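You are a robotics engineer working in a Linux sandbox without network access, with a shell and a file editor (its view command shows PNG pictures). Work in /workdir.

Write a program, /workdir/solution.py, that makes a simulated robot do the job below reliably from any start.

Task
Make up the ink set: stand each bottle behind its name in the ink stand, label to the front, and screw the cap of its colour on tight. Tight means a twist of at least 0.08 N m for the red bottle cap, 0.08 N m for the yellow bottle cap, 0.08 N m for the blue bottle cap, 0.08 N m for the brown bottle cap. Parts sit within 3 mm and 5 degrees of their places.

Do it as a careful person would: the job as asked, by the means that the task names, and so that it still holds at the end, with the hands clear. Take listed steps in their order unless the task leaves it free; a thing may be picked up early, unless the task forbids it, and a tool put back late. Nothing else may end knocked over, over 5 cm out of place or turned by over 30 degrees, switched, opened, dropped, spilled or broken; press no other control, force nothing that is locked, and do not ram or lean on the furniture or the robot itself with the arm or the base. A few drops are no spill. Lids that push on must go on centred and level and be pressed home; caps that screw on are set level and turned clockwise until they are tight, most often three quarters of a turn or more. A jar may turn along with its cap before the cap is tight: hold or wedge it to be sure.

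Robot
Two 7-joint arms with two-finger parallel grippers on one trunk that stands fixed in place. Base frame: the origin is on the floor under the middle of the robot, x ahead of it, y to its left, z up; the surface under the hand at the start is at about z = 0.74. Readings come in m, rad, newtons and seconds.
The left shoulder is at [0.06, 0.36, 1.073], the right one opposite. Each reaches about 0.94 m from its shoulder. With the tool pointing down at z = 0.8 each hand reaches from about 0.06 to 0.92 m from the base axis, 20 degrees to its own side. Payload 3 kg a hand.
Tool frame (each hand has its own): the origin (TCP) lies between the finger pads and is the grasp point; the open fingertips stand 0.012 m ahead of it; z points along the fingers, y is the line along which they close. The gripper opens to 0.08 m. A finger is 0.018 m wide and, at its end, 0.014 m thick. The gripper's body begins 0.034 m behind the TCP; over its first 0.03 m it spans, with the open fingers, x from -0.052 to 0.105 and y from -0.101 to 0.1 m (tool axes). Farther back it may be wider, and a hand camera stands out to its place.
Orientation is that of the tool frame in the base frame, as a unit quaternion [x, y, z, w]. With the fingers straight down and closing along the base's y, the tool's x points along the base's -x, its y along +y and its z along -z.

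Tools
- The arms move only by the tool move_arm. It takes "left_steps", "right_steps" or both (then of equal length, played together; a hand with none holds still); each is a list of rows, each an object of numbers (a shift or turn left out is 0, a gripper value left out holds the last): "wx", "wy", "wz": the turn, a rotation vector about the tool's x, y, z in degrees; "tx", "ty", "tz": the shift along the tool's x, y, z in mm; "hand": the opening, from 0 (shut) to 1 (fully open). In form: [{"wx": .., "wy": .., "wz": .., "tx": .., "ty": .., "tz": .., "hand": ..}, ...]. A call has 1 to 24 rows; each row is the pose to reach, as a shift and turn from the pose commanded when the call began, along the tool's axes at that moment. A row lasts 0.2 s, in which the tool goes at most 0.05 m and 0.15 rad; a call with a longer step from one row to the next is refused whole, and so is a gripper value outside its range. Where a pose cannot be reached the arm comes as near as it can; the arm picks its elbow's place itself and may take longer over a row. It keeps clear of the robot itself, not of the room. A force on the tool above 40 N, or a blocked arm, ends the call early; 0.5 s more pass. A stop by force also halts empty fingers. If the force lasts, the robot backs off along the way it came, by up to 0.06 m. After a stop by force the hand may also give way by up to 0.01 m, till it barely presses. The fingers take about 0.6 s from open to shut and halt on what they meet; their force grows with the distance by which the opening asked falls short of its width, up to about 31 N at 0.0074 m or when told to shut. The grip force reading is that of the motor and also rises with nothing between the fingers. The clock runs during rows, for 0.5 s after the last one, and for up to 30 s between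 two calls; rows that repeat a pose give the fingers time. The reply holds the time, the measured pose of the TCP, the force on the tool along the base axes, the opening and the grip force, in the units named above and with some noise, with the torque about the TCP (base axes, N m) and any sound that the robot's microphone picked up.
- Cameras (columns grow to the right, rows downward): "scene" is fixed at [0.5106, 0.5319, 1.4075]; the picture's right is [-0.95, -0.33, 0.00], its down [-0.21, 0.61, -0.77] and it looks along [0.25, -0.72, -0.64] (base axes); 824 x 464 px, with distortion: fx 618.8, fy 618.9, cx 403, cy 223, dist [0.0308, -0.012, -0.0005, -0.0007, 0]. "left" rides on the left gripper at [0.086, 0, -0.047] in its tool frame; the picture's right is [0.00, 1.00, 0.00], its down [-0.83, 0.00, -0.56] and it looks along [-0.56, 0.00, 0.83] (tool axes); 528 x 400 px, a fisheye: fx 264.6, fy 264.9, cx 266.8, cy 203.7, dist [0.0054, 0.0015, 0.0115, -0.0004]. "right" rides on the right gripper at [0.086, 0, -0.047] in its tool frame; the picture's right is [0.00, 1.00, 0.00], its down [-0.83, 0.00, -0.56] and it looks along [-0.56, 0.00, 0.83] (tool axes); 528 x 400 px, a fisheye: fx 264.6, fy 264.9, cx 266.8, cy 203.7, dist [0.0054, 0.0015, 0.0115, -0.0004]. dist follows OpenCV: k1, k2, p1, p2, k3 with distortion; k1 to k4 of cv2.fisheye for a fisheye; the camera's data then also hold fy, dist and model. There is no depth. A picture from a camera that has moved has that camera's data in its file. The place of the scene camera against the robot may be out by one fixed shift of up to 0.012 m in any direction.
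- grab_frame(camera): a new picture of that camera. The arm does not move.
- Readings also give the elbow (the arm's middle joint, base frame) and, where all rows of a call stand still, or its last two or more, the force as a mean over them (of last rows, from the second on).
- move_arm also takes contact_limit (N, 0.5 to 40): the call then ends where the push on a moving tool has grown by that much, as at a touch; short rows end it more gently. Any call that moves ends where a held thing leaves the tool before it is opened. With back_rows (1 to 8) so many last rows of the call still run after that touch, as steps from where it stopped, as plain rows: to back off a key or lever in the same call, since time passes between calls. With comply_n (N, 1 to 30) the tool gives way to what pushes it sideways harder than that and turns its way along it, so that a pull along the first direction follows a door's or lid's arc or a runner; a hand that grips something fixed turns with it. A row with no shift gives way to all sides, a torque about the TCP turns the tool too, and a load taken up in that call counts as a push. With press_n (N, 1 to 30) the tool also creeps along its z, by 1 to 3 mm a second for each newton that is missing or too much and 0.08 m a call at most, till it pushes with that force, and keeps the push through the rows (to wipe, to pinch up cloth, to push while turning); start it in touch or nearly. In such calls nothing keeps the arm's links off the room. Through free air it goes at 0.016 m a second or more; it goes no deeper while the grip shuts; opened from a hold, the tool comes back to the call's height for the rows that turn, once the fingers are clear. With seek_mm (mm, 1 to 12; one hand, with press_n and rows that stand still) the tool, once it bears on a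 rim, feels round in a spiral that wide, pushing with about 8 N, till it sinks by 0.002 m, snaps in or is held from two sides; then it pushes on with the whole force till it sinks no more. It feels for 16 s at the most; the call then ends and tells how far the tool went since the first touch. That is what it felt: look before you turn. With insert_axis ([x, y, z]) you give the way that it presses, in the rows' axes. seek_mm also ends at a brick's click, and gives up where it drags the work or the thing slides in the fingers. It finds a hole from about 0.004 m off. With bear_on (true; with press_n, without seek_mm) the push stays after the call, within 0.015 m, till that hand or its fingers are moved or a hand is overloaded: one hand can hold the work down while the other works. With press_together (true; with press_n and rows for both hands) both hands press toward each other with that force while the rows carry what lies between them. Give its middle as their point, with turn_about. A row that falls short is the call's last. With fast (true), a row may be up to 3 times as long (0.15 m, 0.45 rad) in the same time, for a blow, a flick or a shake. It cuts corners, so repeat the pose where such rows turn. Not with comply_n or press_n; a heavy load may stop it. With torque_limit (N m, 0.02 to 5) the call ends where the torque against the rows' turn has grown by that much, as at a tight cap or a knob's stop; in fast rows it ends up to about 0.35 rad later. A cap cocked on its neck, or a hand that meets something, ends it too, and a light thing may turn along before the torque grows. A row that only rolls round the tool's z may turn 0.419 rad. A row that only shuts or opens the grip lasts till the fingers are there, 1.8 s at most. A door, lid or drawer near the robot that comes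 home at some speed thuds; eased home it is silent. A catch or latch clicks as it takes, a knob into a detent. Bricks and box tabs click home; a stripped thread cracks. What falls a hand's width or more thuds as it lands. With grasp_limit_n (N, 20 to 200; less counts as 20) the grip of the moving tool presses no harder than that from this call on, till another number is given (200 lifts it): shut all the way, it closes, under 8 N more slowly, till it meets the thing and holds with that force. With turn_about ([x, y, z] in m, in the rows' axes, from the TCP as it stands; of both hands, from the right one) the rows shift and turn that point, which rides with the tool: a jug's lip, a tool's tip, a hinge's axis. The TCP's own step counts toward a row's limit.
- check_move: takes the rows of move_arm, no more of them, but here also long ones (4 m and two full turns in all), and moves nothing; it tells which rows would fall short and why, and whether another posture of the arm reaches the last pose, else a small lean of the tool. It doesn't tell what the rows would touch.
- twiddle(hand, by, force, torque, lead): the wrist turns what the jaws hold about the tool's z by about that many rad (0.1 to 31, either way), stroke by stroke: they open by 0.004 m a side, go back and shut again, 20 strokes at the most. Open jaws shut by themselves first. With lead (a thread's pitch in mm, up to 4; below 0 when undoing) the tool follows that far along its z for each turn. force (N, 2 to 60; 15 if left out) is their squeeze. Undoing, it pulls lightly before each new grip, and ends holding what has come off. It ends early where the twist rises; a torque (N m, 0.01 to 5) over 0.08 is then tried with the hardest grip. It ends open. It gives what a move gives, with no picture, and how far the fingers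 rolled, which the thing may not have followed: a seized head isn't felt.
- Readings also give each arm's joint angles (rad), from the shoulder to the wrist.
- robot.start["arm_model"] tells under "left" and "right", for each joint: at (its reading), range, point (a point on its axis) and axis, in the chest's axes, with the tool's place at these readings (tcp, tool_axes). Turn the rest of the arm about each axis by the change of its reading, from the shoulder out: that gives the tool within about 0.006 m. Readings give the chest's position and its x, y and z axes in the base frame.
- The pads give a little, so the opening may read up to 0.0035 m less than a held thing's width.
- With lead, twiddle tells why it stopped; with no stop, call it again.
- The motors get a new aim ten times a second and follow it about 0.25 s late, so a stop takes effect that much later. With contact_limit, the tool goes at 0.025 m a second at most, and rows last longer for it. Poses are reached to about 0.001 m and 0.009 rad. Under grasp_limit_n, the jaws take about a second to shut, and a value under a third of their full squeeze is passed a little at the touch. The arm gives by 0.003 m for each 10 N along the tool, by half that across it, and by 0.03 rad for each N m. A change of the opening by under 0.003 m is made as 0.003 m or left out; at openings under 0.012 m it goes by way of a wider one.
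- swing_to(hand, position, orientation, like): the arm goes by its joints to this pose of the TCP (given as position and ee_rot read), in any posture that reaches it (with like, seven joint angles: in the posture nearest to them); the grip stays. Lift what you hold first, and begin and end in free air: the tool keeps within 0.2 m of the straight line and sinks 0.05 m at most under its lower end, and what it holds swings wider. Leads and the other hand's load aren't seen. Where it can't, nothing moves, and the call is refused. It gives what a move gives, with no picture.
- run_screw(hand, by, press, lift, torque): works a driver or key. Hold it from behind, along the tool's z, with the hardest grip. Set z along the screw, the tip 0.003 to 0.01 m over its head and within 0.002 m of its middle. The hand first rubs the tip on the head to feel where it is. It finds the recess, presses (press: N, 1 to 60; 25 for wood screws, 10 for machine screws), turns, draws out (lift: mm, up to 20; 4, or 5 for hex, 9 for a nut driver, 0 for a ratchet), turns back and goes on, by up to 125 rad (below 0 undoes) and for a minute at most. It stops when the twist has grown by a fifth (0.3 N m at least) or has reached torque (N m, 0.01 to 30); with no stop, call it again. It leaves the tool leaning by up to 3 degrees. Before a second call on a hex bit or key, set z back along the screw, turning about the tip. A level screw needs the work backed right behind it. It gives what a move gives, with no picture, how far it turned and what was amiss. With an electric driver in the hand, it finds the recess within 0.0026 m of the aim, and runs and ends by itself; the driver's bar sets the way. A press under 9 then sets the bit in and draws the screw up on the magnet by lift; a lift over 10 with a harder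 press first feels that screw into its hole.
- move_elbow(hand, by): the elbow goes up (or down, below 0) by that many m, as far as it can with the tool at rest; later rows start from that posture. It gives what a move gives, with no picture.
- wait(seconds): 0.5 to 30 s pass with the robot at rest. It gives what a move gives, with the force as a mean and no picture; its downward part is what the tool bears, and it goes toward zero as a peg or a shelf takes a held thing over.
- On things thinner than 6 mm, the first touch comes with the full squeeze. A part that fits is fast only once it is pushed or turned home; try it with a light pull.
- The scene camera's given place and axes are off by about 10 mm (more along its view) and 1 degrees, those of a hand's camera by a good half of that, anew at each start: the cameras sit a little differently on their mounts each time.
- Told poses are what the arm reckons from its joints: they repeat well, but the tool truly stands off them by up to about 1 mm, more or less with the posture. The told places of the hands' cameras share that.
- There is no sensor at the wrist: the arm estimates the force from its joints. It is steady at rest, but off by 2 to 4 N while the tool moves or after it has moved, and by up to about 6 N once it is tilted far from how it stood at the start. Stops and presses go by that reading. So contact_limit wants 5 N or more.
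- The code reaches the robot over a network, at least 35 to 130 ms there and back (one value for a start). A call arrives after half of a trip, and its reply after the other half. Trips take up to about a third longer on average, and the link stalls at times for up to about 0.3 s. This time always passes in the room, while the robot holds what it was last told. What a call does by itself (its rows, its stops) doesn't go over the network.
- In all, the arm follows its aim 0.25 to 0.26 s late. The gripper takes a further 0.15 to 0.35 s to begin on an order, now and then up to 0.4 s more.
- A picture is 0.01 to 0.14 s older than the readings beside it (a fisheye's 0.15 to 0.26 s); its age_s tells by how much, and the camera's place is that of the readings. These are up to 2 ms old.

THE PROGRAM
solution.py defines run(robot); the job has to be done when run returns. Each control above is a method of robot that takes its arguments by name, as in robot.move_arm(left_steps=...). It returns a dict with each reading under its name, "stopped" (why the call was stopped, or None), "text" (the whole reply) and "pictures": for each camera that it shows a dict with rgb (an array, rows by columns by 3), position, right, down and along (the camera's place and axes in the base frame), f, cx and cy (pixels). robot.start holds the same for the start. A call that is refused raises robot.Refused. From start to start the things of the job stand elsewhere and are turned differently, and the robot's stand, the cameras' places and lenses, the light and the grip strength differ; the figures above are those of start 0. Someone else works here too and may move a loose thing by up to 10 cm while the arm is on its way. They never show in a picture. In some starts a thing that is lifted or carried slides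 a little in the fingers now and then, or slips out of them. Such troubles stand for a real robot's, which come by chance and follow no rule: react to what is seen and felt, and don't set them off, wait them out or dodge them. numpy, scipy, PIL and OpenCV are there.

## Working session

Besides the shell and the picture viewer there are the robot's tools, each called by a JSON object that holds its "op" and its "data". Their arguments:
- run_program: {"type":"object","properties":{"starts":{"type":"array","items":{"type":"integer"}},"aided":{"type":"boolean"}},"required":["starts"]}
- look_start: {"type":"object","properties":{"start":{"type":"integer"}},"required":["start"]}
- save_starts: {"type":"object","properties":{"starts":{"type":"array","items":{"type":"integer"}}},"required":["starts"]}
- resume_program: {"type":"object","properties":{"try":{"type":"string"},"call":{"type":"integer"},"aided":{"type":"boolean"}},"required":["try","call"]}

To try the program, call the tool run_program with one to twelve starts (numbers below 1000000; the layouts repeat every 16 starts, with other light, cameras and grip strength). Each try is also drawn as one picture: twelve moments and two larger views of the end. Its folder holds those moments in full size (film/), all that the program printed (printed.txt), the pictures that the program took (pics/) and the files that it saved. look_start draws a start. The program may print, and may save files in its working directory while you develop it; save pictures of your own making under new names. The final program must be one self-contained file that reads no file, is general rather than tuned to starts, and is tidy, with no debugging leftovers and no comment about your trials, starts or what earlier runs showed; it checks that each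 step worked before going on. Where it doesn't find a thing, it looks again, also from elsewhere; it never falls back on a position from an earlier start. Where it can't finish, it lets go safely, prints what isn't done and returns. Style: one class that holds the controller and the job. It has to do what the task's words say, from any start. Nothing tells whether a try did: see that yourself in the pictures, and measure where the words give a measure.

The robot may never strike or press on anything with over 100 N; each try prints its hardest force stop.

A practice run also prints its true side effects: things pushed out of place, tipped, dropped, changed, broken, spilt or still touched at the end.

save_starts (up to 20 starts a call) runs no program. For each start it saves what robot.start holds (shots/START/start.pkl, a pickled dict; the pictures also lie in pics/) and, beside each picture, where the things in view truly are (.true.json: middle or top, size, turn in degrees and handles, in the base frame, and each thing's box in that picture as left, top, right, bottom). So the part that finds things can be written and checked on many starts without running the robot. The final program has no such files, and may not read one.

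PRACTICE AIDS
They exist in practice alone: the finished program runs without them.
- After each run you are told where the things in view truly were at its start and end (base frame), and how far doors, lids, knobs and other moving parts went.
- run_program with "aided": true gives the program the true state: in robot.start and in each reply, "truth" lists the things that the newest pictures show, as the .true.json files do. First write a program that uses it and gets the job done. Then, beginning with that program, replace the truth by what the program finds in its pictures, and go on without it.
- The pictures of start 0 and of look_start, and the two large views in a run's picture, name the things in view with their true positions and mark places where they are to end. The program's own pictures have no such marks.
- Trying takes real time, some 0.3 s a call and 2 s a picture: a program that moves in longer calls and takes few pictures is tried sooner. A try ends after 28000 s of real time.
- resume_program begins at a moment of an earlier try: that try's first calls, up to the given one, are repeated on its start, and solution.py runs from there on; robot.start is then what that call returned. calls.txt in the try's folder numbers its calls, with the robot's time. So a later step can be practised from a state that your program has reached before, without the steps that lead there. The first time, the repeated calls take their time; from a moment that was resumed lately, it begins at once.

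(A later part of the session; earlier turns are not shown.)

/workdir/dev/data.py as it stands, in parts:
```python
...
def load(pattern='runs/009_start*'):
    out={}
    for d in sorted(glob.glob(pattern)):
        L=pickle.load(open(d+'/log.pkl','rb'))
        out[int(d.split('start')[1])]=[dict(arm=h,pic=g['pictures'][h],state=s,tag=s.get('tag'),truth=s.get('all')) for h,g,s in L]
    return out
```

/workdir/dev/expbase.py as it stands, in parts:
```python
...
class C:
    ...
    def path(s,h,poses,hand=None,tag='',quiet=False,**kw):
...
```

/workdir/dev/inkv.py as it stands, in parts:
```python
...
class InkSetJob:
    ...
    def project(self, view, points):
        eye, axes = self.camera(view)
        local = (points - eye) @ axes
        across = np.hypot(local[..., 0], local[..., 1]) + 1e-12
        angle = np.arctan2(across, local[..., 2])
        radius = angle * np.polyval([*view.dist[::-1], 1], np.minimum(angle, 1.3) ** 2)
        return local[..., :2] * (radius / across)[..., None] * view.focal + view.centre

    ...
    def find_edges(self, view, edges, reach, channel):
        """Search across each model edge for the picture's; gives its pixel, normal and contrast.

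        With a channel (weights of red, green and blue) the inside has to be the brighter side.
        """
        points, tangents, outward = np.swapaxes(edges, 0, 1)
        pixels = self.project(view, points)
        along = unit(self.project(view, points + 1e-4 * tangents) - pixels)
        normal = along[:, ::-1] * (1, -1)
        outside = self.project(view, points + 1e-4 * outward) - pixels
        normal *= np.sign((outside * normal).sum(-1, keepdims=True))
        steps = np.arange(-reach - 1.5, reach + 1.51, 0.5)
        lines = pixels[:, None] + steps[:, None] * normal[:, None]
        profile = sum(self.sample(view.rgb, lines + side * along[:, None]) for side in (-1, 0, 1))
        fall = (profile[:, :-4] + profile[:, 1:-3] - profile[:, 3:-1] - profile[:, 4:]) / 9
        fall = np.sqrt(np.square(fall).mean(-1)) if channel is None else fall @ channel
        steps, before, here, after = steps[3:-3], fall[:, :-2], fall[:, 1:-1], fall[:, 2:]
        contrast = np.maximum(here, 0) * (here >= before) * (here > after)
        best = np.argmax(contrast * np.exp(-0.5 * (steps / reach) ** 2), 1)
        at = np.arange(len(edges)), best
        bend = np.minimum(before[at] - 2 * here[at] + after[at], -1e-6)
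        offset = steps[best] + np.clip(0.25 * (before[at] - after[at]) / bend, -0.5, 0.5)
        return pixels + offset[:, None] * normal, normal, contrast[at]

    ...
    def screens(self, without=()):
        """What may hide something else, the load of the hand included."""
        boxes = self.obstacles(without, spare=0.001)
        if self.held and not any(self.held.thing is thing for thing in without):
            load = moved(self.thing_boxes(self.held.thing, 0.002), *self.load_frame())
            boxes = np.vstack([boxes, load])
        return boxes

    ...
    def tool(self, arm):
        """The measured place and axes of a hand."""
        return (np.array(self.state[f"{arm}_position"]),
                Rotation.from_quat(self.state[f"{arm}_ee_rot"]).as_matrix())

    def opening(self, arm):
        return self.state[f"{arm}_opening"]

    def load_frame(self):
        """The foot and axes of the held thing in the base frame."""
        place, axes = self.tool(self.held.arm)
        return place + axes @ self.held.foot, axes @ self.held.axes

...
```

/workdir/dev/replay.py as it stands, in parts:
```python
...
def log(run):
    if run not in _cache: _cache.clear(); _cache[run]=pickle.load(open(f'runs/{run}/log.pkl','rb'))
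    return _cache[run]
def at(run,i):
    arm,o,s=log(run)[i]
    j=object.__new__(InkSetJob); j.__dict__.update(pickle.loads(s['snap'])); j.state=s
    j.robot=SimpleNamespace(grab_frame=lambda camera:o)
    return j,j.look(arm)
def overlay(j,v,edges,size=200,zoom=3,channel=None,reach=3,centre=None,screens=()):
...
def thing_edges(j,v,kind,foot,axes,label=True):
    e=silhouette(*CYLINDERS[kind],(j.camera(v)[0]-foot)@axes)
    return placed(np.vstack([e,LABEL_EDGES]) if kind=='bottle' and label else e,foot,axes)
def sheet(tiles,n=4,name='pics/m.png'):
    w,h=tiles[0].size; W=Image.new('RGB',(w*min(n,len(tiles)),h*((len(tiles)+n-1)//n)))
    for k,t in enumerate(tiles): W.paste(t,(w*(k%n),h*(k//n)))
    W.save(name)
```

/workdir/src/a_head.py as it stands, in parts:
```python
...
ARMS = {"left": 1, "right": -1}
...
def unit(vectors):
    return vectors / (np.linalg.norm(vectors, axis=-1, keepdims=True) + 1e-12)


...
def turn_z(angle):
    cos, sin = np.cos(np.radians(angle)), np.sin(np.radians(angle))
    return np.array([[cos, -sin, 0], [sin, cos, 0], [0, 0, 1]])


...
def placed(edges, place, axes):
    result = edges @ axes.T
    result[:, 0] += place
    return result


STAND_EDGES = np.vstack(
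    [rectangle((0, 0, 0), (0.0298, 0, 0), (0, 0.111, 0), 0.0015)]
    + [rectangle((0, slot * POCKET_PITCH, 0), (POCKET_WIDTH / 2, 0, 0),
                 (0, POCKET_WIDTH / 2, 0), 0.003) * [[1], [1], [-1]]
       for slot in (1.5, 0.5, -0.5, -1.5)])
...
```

```bash
cd /workdir && cat > dev/r6.py <<'E'
import sys; sys.path.insert(0,'dev')
from replay import *
run='015_start27'
tiles=[]
for i,c in [(40,'brown'),(41,'brown'),(44,'blue'),(45,'blue'),(90,'blue'),(91,'blue'),(92,'blue'),(93,'blue')]:
    j,v=at(run,i); th=j.things['cap',c]
    if j.held: foot,axes=j.load_frame()
    else: foot,axes=th.foot,np.eye(3)
    tiles.append(overlay(j,v,thing_edges(j,v,'cap',foot,axes),size=160,zoom=3,screens=j.screens(without=[th,j.things['bottle',c]])))
    print(i,j.mount['right']*1000, [ (t['name'],t['centre']) for t in log(run)[i][1].get('truth',[]) if t['name'].startswith(c)], foot)
sheet(tiles)
E
python dev/r6.py
```

```text
40 [  2.92   4.59   2.34  -4.25 -14.91  -0.42] [('brown bottle cap', [0.627, -0.022, 0.748])] [ 0.63 -0.02  0.74]
41 [  2.92   4.59   2.34  -4.25 -14.91  -0.42] [('brown bottle cap', [0.628, -0.024, 0.748])] [ 0.63 -0.02  0.74]
44 [  2.92   4.59   2.34  -4.25 -14.91  -0.42] [('blue bottle cap', [0.721, -0.121, 0.748])] [ 0.72 -0.12  0.74]
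45 [  2.92   4.59   2.34  -4.25 -14.91  -0.42] [('blue bottle cap', [0.722, -0.123, 0.748])] [ 0.72 -0.12  0.74]
90 [  2.92   4.59   2.34  -4.25 -14.91  -0.42] [('blue bottle cap', [0.726, -0.135, 0.748])] [ 0.73 -0.13  0.74]
91 [  2.92   4.59   2.34  -4.25 -14.91  -0.42] [('blue bottle cap', [0.777, 0.052, 0.837])] [0.78 0.05 0.83]
92 [  2.92   4.59   2.34  -4.25 -14.91  -0.42] [('blue bottle cap', [0.781, 0.054, 0.82])] [0.78 0.05 0.81]
93 [  2.92   4.59   2.34  -4.25 -14.91  -0.42] [('blue bottle cap', [0.78, 0.053, 0.835])] [0.78 0.06 0.82]
```

View /workdir/pics/m.png

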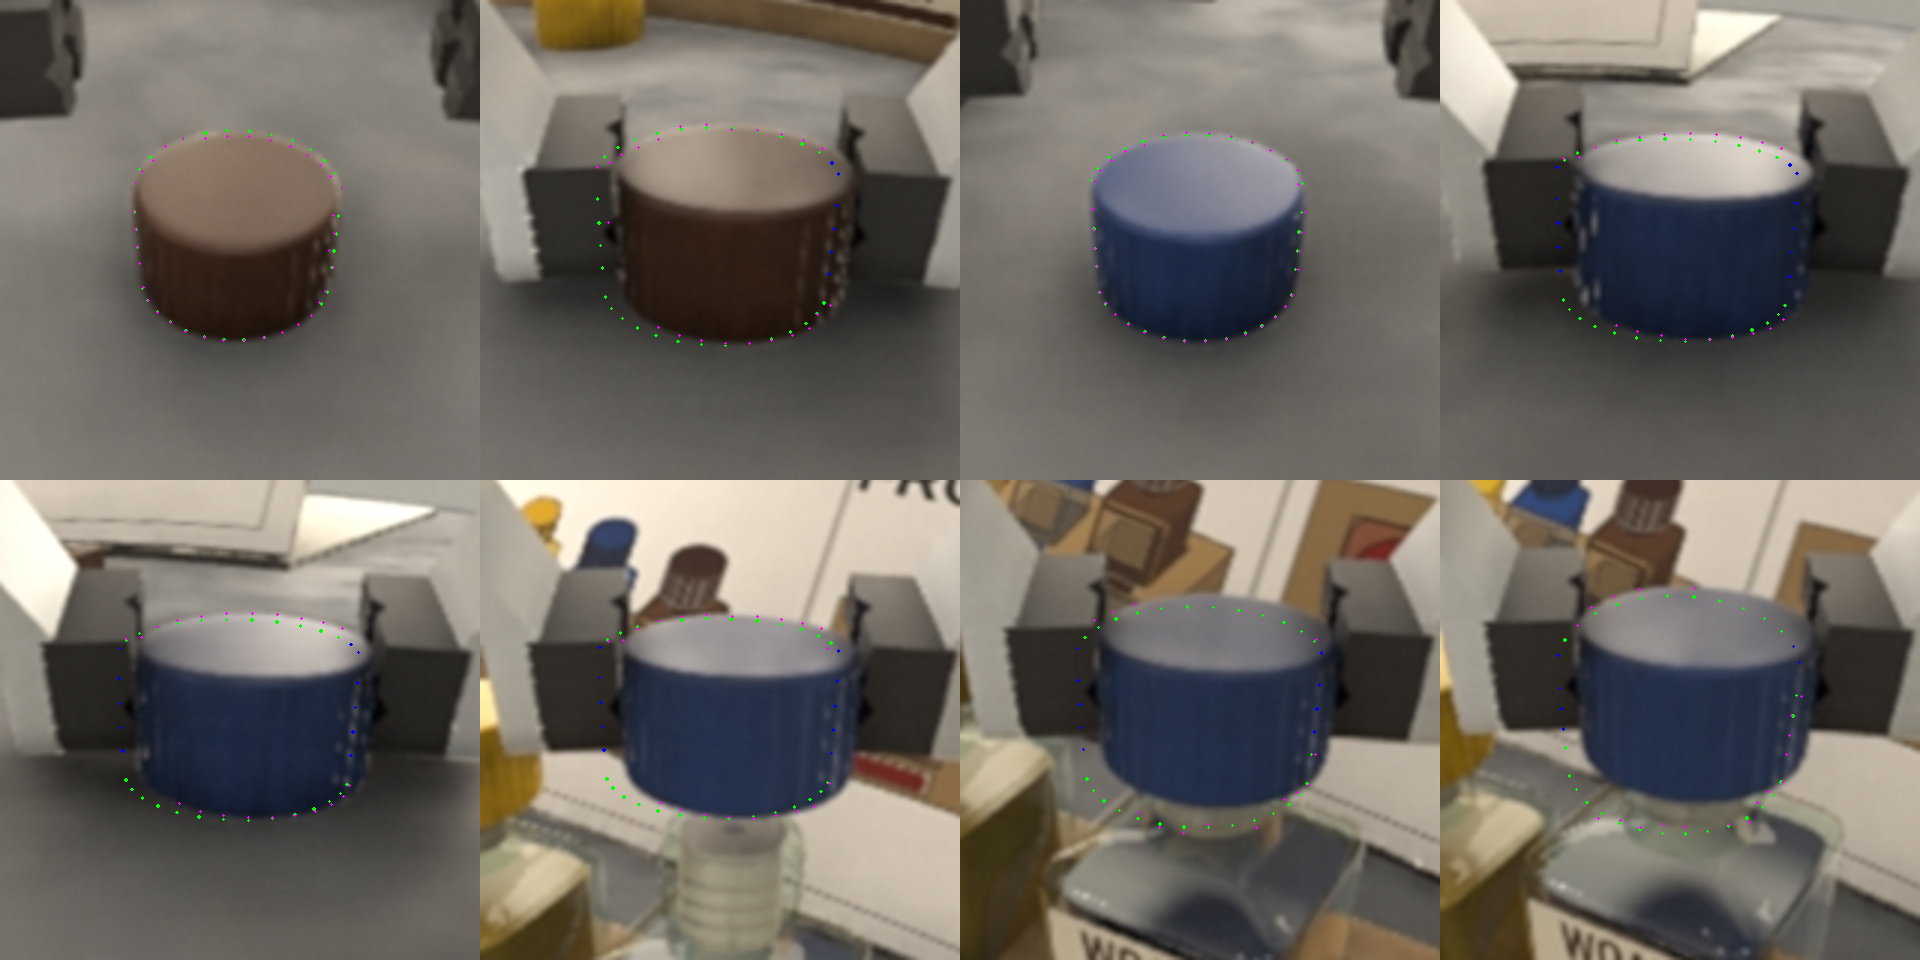

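```bash
cd /workdir && cat > dev/r7.py <<'E'
import sys; sys.path.insert(0,'dev')
from replay import *
run='015_start27'
j,_=at(run,6)
print(j.stand,j.mount)
vs=[at(run,i)[1] for i in range(2,6)]
tiles=[overlay(j,v,placed(STAND_EDGES,j.stand[:3],turn_z(j.stand[3])),size=460,zoom=2,channel=(0.7,0.3,0)) for v in vs]
sheet(tiles,2)
for i in range(2,6):
    o=log(run)[i][1]; p=o['pictures']['right']; print(p['age_s'], log(run)[i][2]['t'], o['t'], {k:v for k,v in p.items() if k!='rgb'})
E
python dev/r7.py; grep -h CALIBRATE runs/01[2345]*/trace.txt | cut -c1-150
```

```text
[ 0.78  0.08  0.77 -0.2 ] {'left': array([0., 0., 0., 0., 0., 0.]), 'right': array([ 0.  ,  0.  ,  0.  , -0.  , -0.01, -0.  ])}
  35.6  CALIBRATE right = (array([730.7, -70.2, 768. ,  -0.3]), array([ 1.3,  0.6, -0.1,  6.1, -5.2,  5.6])) 
  53.9  CALIBRATE left = (array([730.1, -70.4, 768. ,   0.1]), array([ 0.1, -3.2, -0.7, -0.2,  5.5, -4.5])) 
  38.4  CALIBRATE right = (array([831.1,  29.7, 768. ,  -0.1]), array([ 2.6, -3.5, -5.9,  5.3, -1.2, -1.3])) 
  56.9  CALIBRATE left = (array([830.2,  29.8, 768. ,  -0.2]), array([  6. ,   6.1,  -4.2, -11.7, -10.1,   6.4])) 
  37.8  CALIBRATE right = (array([779.8,  30.7, 768. ,  -0.1]), array([-3. ,  4.3, -4.5,  3.1,  3.4,  6.6])) 
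  54.7  CALIBRATE left = (array([781. ,  30.6, 768. ,   0.1]), array([-0.1,  5.2, -4.8, -8.9, -0.2, -4.8])) 
  37.8  CALIBRATE right = (array([880.2,  29.9, 768. ,  -0. ]), array([ 3.7, -7.4, -4.5,  9.1, -5.9,  6.3])) 
  54.3  CALIBRATE left = (array([880.3,  30.5, 768. ,  -0.1]), array([-4.2, -2.1, -6. , -3.3, -6.8, 12.4])) 
  39.0  CALIBRATE right = (array([780. , 130.9, 768. ,  -0.1]), array([-7.6, -0.7, -8.6,  1.9,  4.3, -9. ])) 
  54.8  CALIBRATE left = (array([779.9, 129.6, 768. ,  -0. ]), array([-0.6, -7.5,  0.2,  1.7,  3.8,  1.4])) 
  38.4  CALIBRATE right = (array([779.7,  32. , 768. ,   0.2]), array([-1.3, -1.6,  7.9, -0.3,  2.7,  1.4])) 
  55.1  CALIBRATE left = (array([780.4,  29.6, 768. ,   0.1]), array([-2. ,  4. , -1. ,  3.3, -1.8, -1.6])) 
  38.2  CALIBRATE right = (array([729.9,  29.5, 768. ,  -0.3]), array([-2.7,  1. ,  5.8, -5. , -5.2, -2.6])) 
  54.7  CALIBRATE left = (array([730. ,  29.8, 768. ,   0. ]), array([ 0.5, -3. , -0. ,  2.7, -4.6, -3.3])) 
  37.6  CALIBRATE right = (array([830.1,  29.5, 768. ,   0.1]), array([-1.2, -5.1,  5.6,  3.7, -4.8, -5.2])) 
  54.9  CALIBRATE left = (array([829.4,  29.1, 768. ,   0.2]), array([ 3.2,  2.4,  8. ,  1.2,  3.4, -7. ])) 
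  38.3  CALIBRATE right = (array([780.7,  80.1, 768. ,   0.1]), array([ 3.2, -3.5, -1.9,  3.1,  7.9,  4.8])) 
  54.1  CALIBRATE left = (array([779.6,  79.4, 768. ,  -0.3]), array([ 0.8,  4. , -4.7,  5.4,  1.3,  8.2])) 
  35.9  CALIBRATE right = (array([729.4, -19.5, 768. ,   0. ]), array([ 0.6,  3.6, -3.2, -2.8, -2.4, -2. ])) 
  53.3  CALIBRATE left = (array([730.6, -19.9, 768. ,  -0.2]), array([-4. , -1. , -6.3,  8.8, -1.2, -2.8])) 
  39.1  CALIBRATE right = (array([780.1, -18.4, 768. ,  -0.2]), array([ 1.3, -4.6, -1.2, -4.8, -2.1, -5.2])) 
  57.9  CALIBRATE left = (array([780.1, -19.6, 768. ,  -0. ]), array([ 1.4, -1.4,  0.1,  8.7, -3.7, -2. ])) 
  38.3  CALIBRATE right = (array([782.3,  78.9, 768. ,  -0.2]), array([  2.9,   4.6,   2.3,  -4.2, -14.9,  -0.4])) 
  54.4  CALIBRATE left = (array([780.4,  80.4, 768. ,   0.1]), array([ -0.8,  -7.3,   2.2,   5.4,  -7.6, -14.3])) Traceback (most recent call last):
  File "/workdir/dev/r7.py", line 10, in <module>
    o=log(run)[i][1]; p=o['pictures']['right']; print(p['age_s'], log(run)[i][2]['t'], o['t'], {k:v for k,v in p.items() if k!='rgb'})
                                                                                       ~^^^^^
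KeyError: 't'
```

View /workdir/pics/m.png

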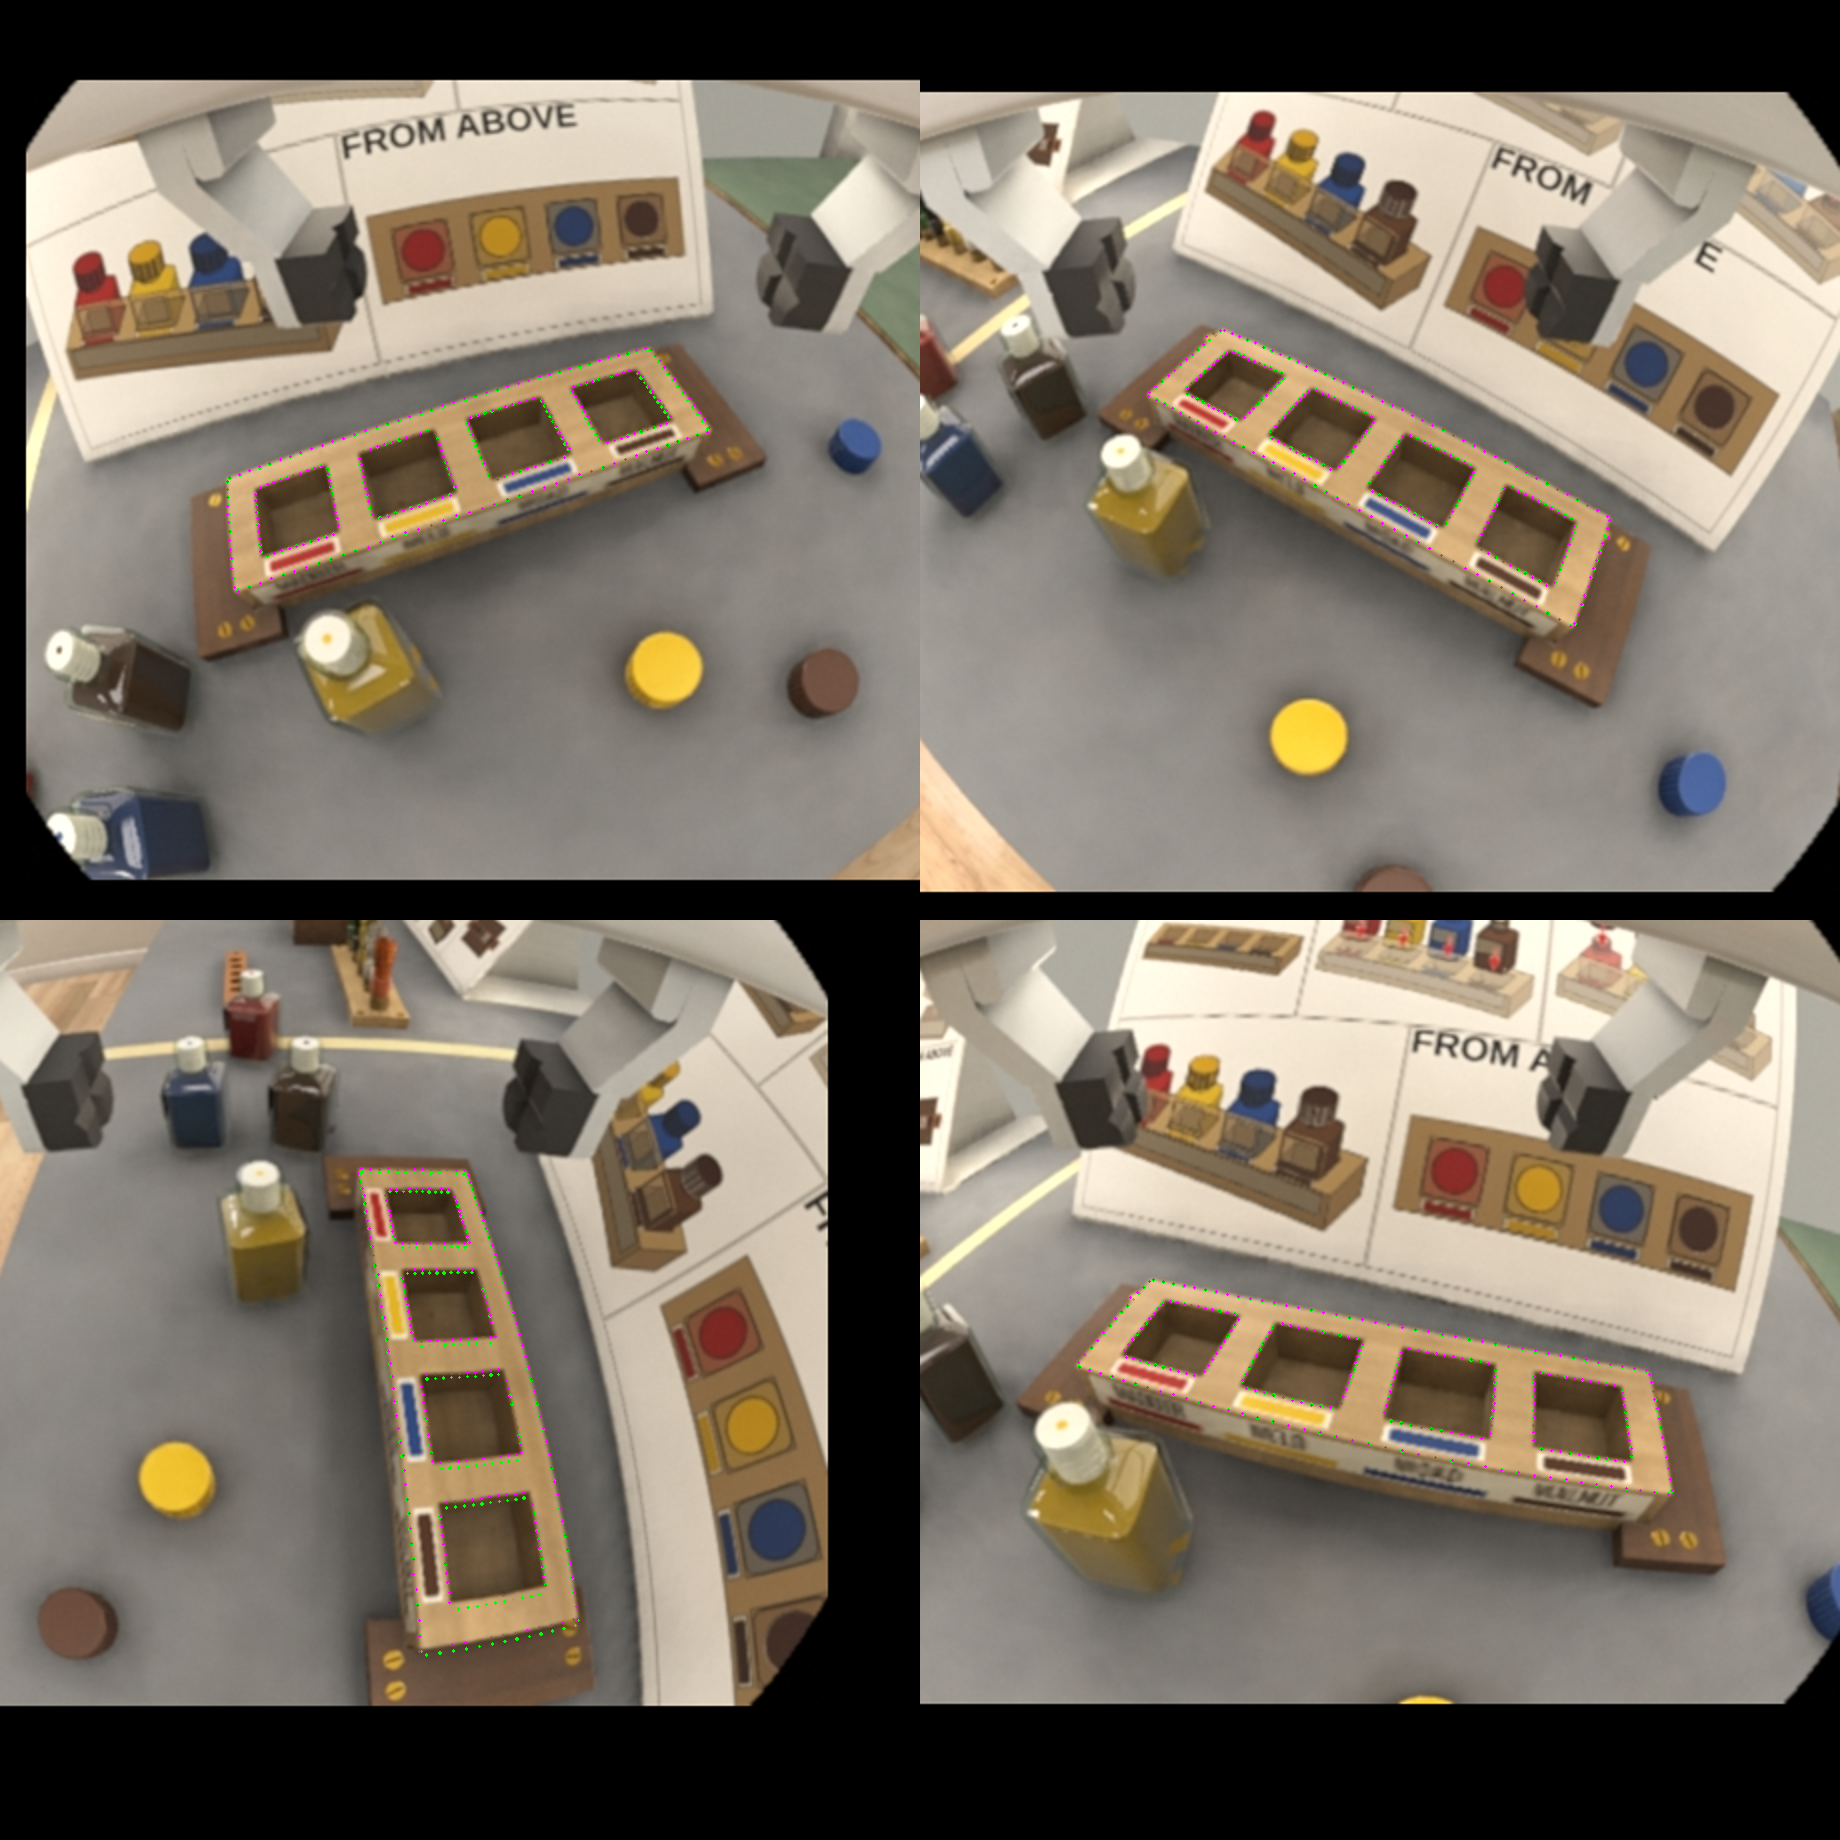

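```bash
cd /workdir && cat > dev/r8.py <<'E'
import sys; sys.path.insert(0,'dev')
from replay import *
tiles=[]
for run,idx in [('014_start22',(7,8)),('015_start25',(7,9))]:
  for i in idx:
    j,_=at(run,12); jv,v=at(run,i); j.state=jv.state
    place,axes=j.tool(v.arm); half=j.opening(v.arm)/2
    for s in (1,-1):
        pts=np.array([(x,s*(half+y),z) for x in(-.009,.009) for y in (0,.0145) for z in (-.012,0,.012)])@axes.T+place
        px=j.project(v,pts); c=px.mean(0).astype(int); size=100; zoom=5; o=c-size//2
        im=Image.fromarray(v.rgb.astype(np.uint8)).crop((*o,*(o+size))).resize((size*zoom,)*2,Image.BICUBIC); d=ImageDraw.Draw(im)
        for k,p in enumerate(px):
            p=(p-o+.5)*zoom; d.ellipse([*(p-2),*(p+2)],fill=(0,255,0) if k>=6 else (255,0,0))
        tiles.append(im.rotate(180))
sheet(tiles,4)
E
python dev/r8.py
```

```text
(no output)
```

View /workdir/pics/m.png

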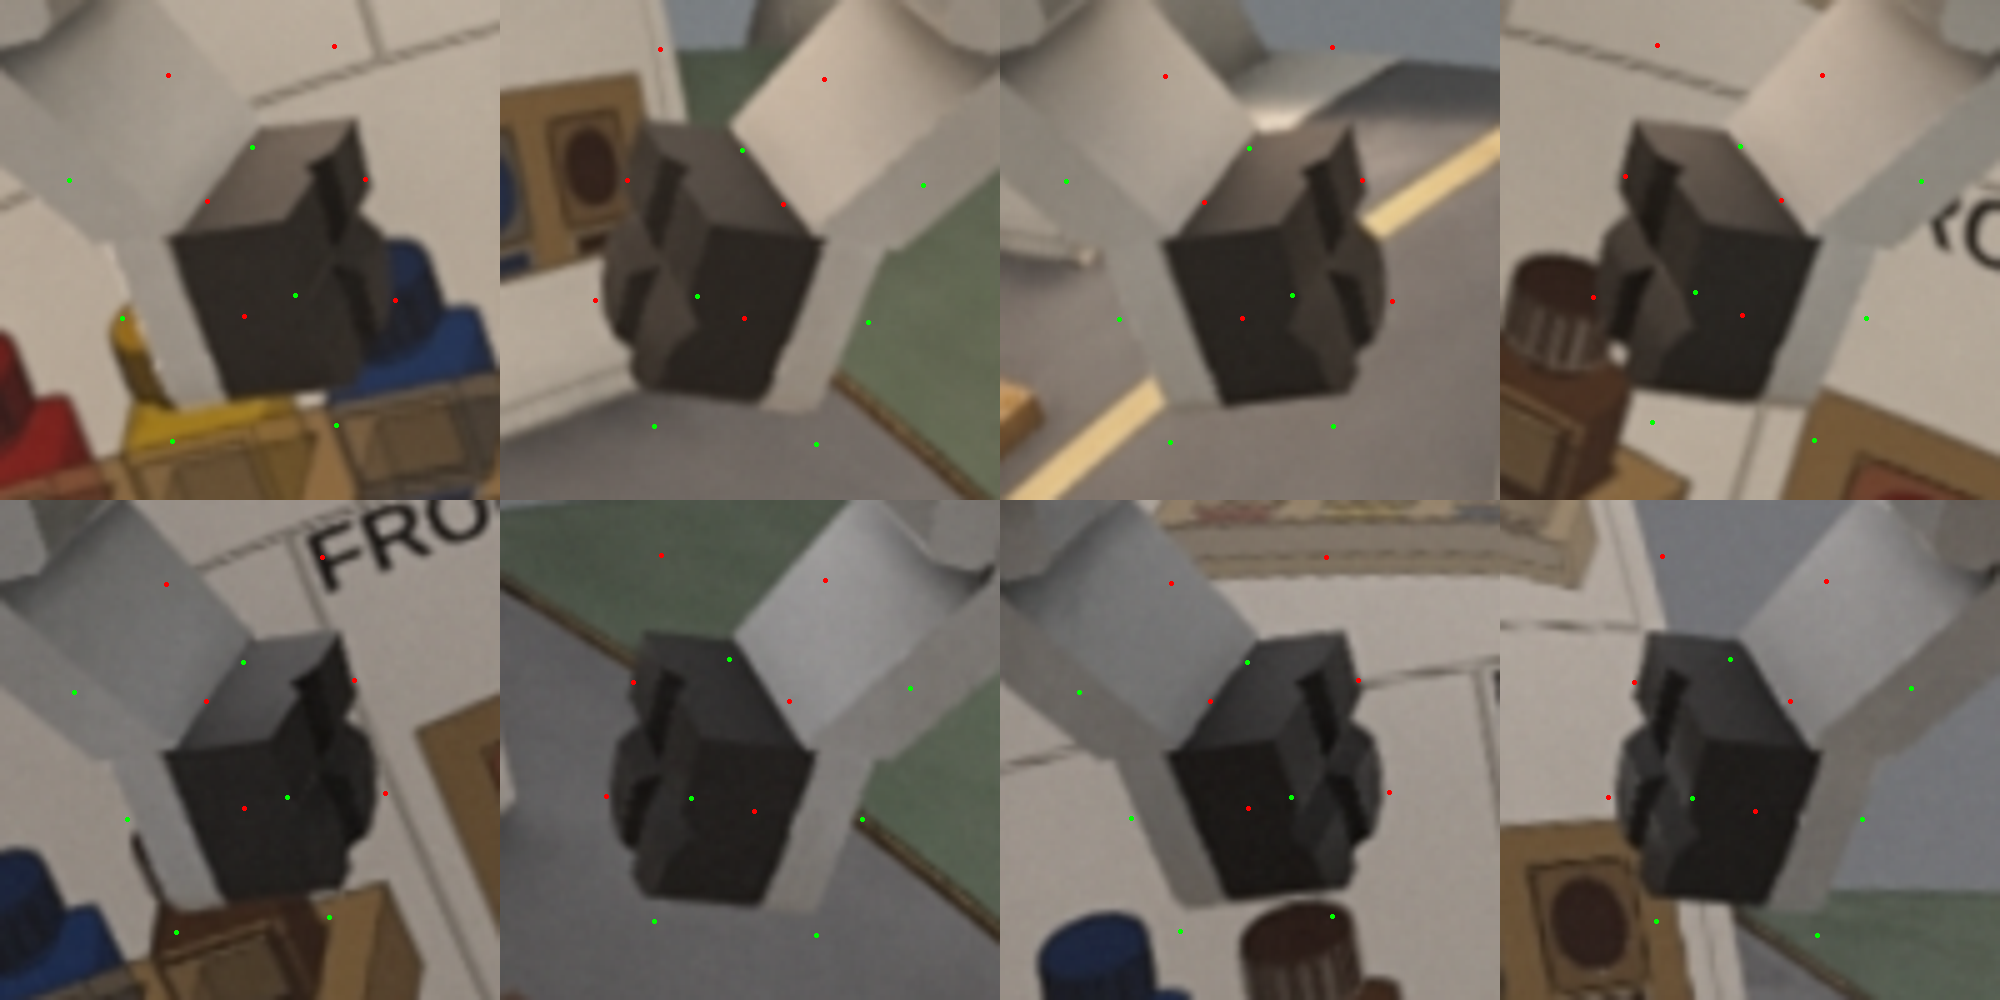

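```bash
cd /workdir && cat > dev/cal_pad.py <<'E'
import sys,glob,os; sys.path.insert(0,'dev')
from replay import *
from scipy.optimize import least_squares
runs=sorted(os.path.basename(r) for r in glob.glob('runs/01[345]*'))
data=[]
for run in runs:
    L=log(run); j,_=at(run,12)
    for arm in ARMS:
        byop={}
        for i,(a,o,s) in enumerate(L):
            if a==arm and i>=2: byop.setdefault(round(s[arm+'_opening']*200),[]).append(i)
        vs=[]
        for op,idx in byop.items():
            for i in idx[:3]:
                jv,v=at(run,i); v.tool=jv.tool(arm); v.half=jv.opening(arm)/2; v.run=run; v.i=i; vs.append(v)
        data.append((j,arm,vs))
pickle.dump(data,open('/tmp/pad.pkl','wb'))
print([len(d[2]) for d in data])
E
python dev/cal_pad.py
cat > dev/cal_pad2.py <<'E'
import sys; sys.path.insert(0,'dev')
from replay import *
from scipy.optimize import least_squares
data=pickle.load(open('/tmp/pad.pkl','rb'))
# corners: A rear top outer, B front top outer, C front tip outer, D front tip inner, E rear top inner
g=np.array([(-.009,.008,-.006),(.009,.008,-.006),(.009,.008,.009),(.009,.001,.009),(-.009,.001,-.006)])
E_=[(0,1,(0,.5,-1)),(1,2,(0,1,0)),(2,3,(0,0,1)),(0,4,(-1,0,-1))]
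def edges(g,v):
    e=[]
    for a,b,out in E_:
        for s in np.linspace(.2,.8,5): e.append([g[a]+s*(g[b]-g[a])+(0,v.half,0),unit(g[b]-g[a]),-np.array(out,float)])
    e=np.array(e); e=np.vstack([e,e*(1,-1,1)])
    return placed(e,*v.tool)
g0=g.copy()
for reach in (6,4,3,2):
    obs=[(j,v,*j.find_edges(v,edges(g,v),reach,(.33,.33,.33))) for j,arm,vs in data for v in vs]
    def res(p,raw=False):
        G=p[:15].reshape(5,3)/1000
        r=np.array([((j.project(v,edges(G,v)[:,0])-px)*n).sum(-1)*(c>4) for j,v,px,n,c in obs])
        return r if raw else np.concatenate([r.ravel(),(p-g0.ravel()*1000)/.5])
    p=least_squares(res,g.ravel()*1000,loss='cauchy',f_scale=1.5,max_nfev=6).x; g=p.reshape(5,3)/1000
    r=res(p,True); print(reach,p.reshape(5,3).tolist(), [np.round(np.median(abs(r[:,[*range(5*k,5*k+5),*range(20+5*k,25+5*k)]])),2) for k in range(4)])
c=np.array([o[-1] for o in obs]); print('contrast',np.percentile(c,10,axis=0).reshape(8,5).mean(1),np.median(c,axis=0).reshape(8,5).mean(1))
sheet([overlay(j,v,edges(g,v)[:20],size=80,zoom=5,channel=(.33,.33,.33)) for j,v,*_ in obs[::len(obs)//10]][:10],5)
E
time python dev/cal_pad2.py
```

```text
Traceback (most recent call last):
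  File "/workdir/dev/cal_pad.py", line 17, in <module>
    pickle.dump(data,open('/tmp/pad.pkl','wb'))
    ~~~~~~~~~~~^^^^^^^^^^^^^^^^^^^^^^^^^^^^^^^^
AttributeError: Can't get local object 'at.<locals>.<lambda>'
Traceback (most recent call last):
  File "/workdir/dev/cal_pad2.py", line 4, in <module>
    data=pickle.load(open('/tmp/pad.pkl','rb'))
EOFError: Ran out of input

real	0m0.389s
user	0m0.544s
sys	0m0.028s
```

View /workdir/pics/m.png

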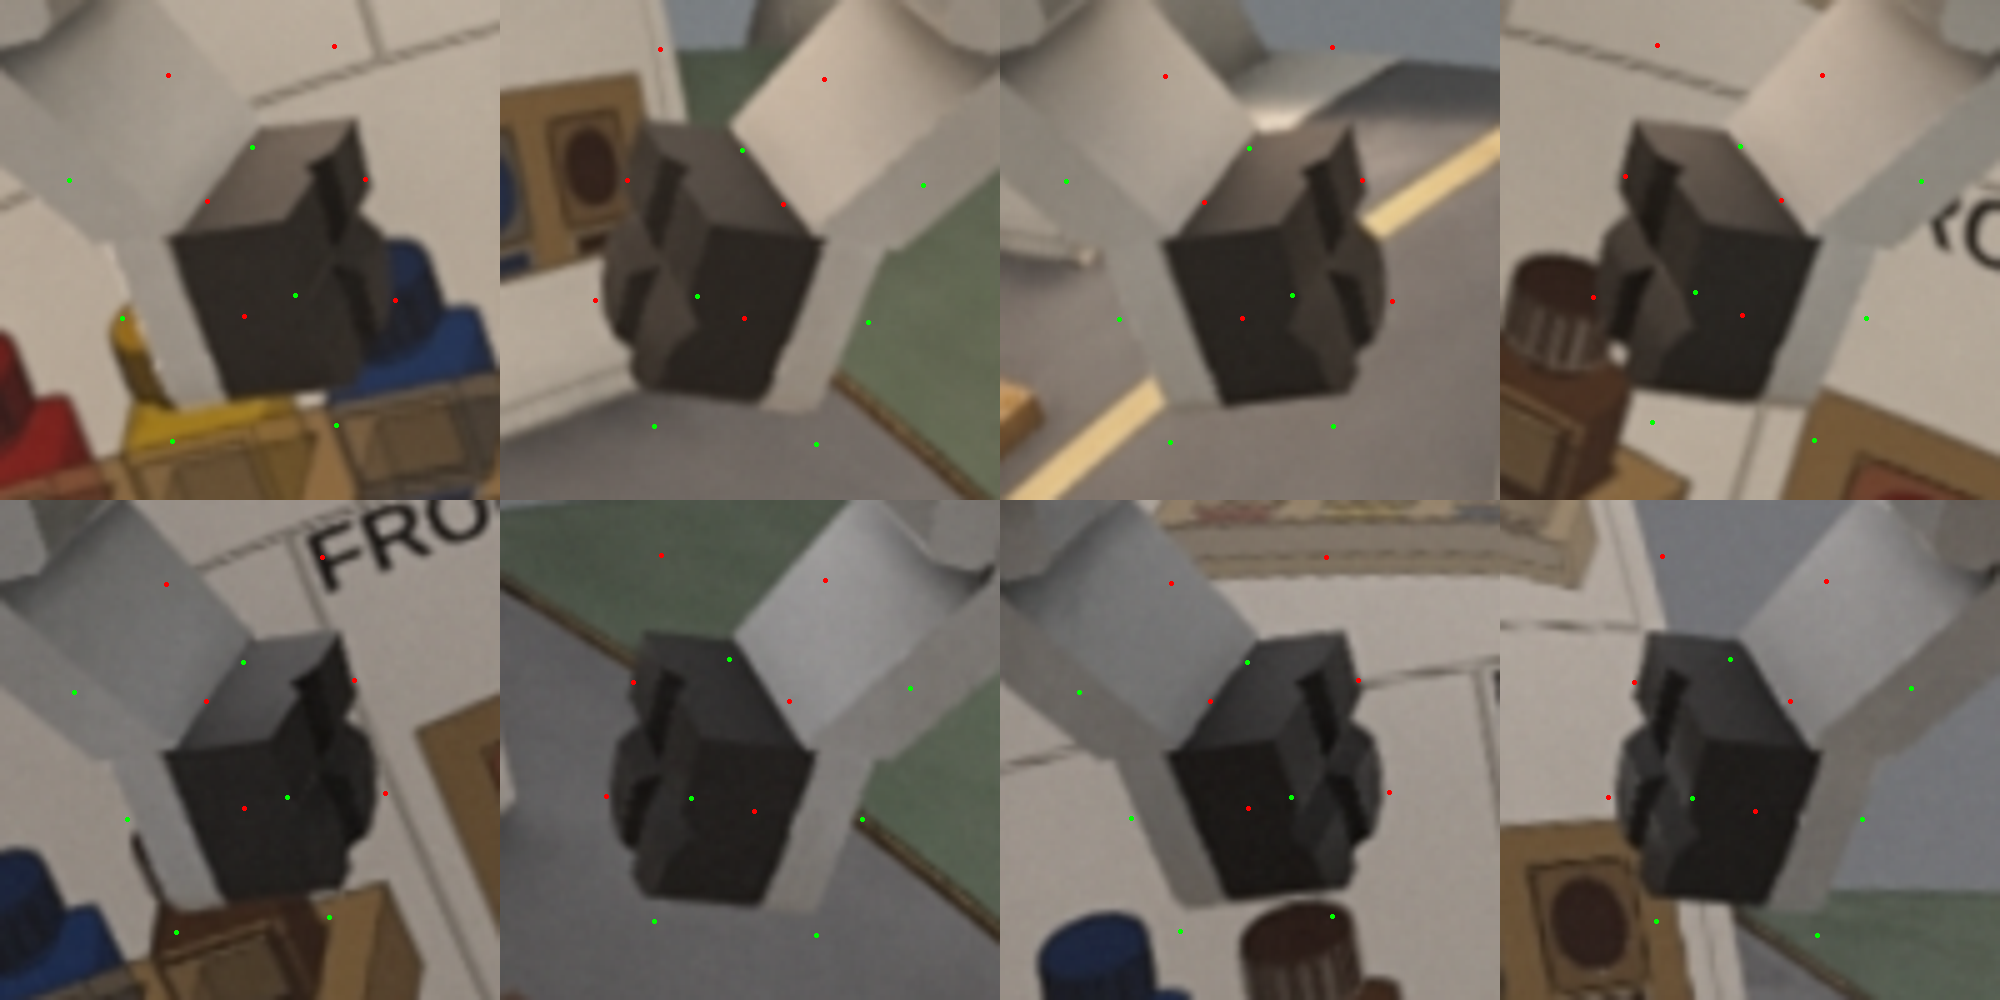

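```bash
cd /workdir && sed -i 's/        data.append((j,arm,vs))/        j.robot=None; j.state=None\n        for v in vs: v.tones=None; v.rgb=v.rgb.astype(np.uint8)\n        data.append((j,arm,vs))/' dev/cal_pad.py && sed -i "s#^data=pickle.load(open('/tmp/pad.pkl','rb'))#&\nfor d in data:\n    for v in d[2]: v.rgb=v.rgb.astype(np.float32)#" dev/cal_pad2.py && python dev/cal_pad.py && time python dev/cal_pad2.py
```

```text
[18, 12, 18, 18, 18, 7, 18, 11, 17, 14, 19, 11, 17, 9, 12, 14, 14, 13, 18, 9]
6 [[-7.369442952780127, 7.557715633245121, -6.445685503130343], [10.68432990946897, 8.55077260351035, -5.190164691432288], [7.581376877826994, 9.730701793634704, 10.54263357313294], [6.369109665447727, 1.0029511151093649, 11.30450787895687], [-9.973120958491409, 0.9958249121633728, -5.0736365537972885]] [np.float64(0.81), np.float64(0.77), np.float64(0.54), np.float64(0.7)]
4 [[-7.158398734246959, 7.533758296557761, -6.484609718652374], [10.67114553252799, 8.583065259865316, -5.142051876845458], [7.718635908918375, 9.671545657706861, 10.465733326025227], [5.9999307075285975, 1.042624514991709, 11.551222935870571], [-10.605557943262383, 1.1910657053618023, -4.753173518150399]] [np.float64(0.78), np.float64(0.81), np.float64(0.51), np.float64(0.51)]
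3 [[-7.277380031318919, 7.569316183695805, -6.413865309410288], [10.642047981188387, 8.581050618641083, -5.124426860218306], [7.596393639650535, 9.704270989662023, 10.557216508281122], [6.220649437417197, 1.0660839352082536, 11.384192169302002], [-11.191792476204075, 1.2159330065163552, -4.445601506653359]] [np.float64(0.72), np.float64(0.75), np.float64(0.49), np.float64(0.41)]
2 [[-7.3714296408276105, 7.576996697412504, -6.340774881590459], [10.643917537166278, 8.539819015992851, -5.145210515083656], [7.535863112975599, 9.700609248008838, 10.61182955944559], [6.289405050087565, 1.0522184219916926, 11.342270079027465], [-11.40250662051408, 1.2381986908942035, -4.308043132196998]] [np.float64(0.57), np.float64(0.59), np.float64(0.42), np.float64(0.3)]
contrast [ 0.    0.03  1.21  0.   16.5  33.03  1.73  0.  ] [35.08 42.53 25.75 12.35 39.77 45.72 30.9  14.41]
real	0m24.830s
user	0m26.430s
sys	0m0.463s
```

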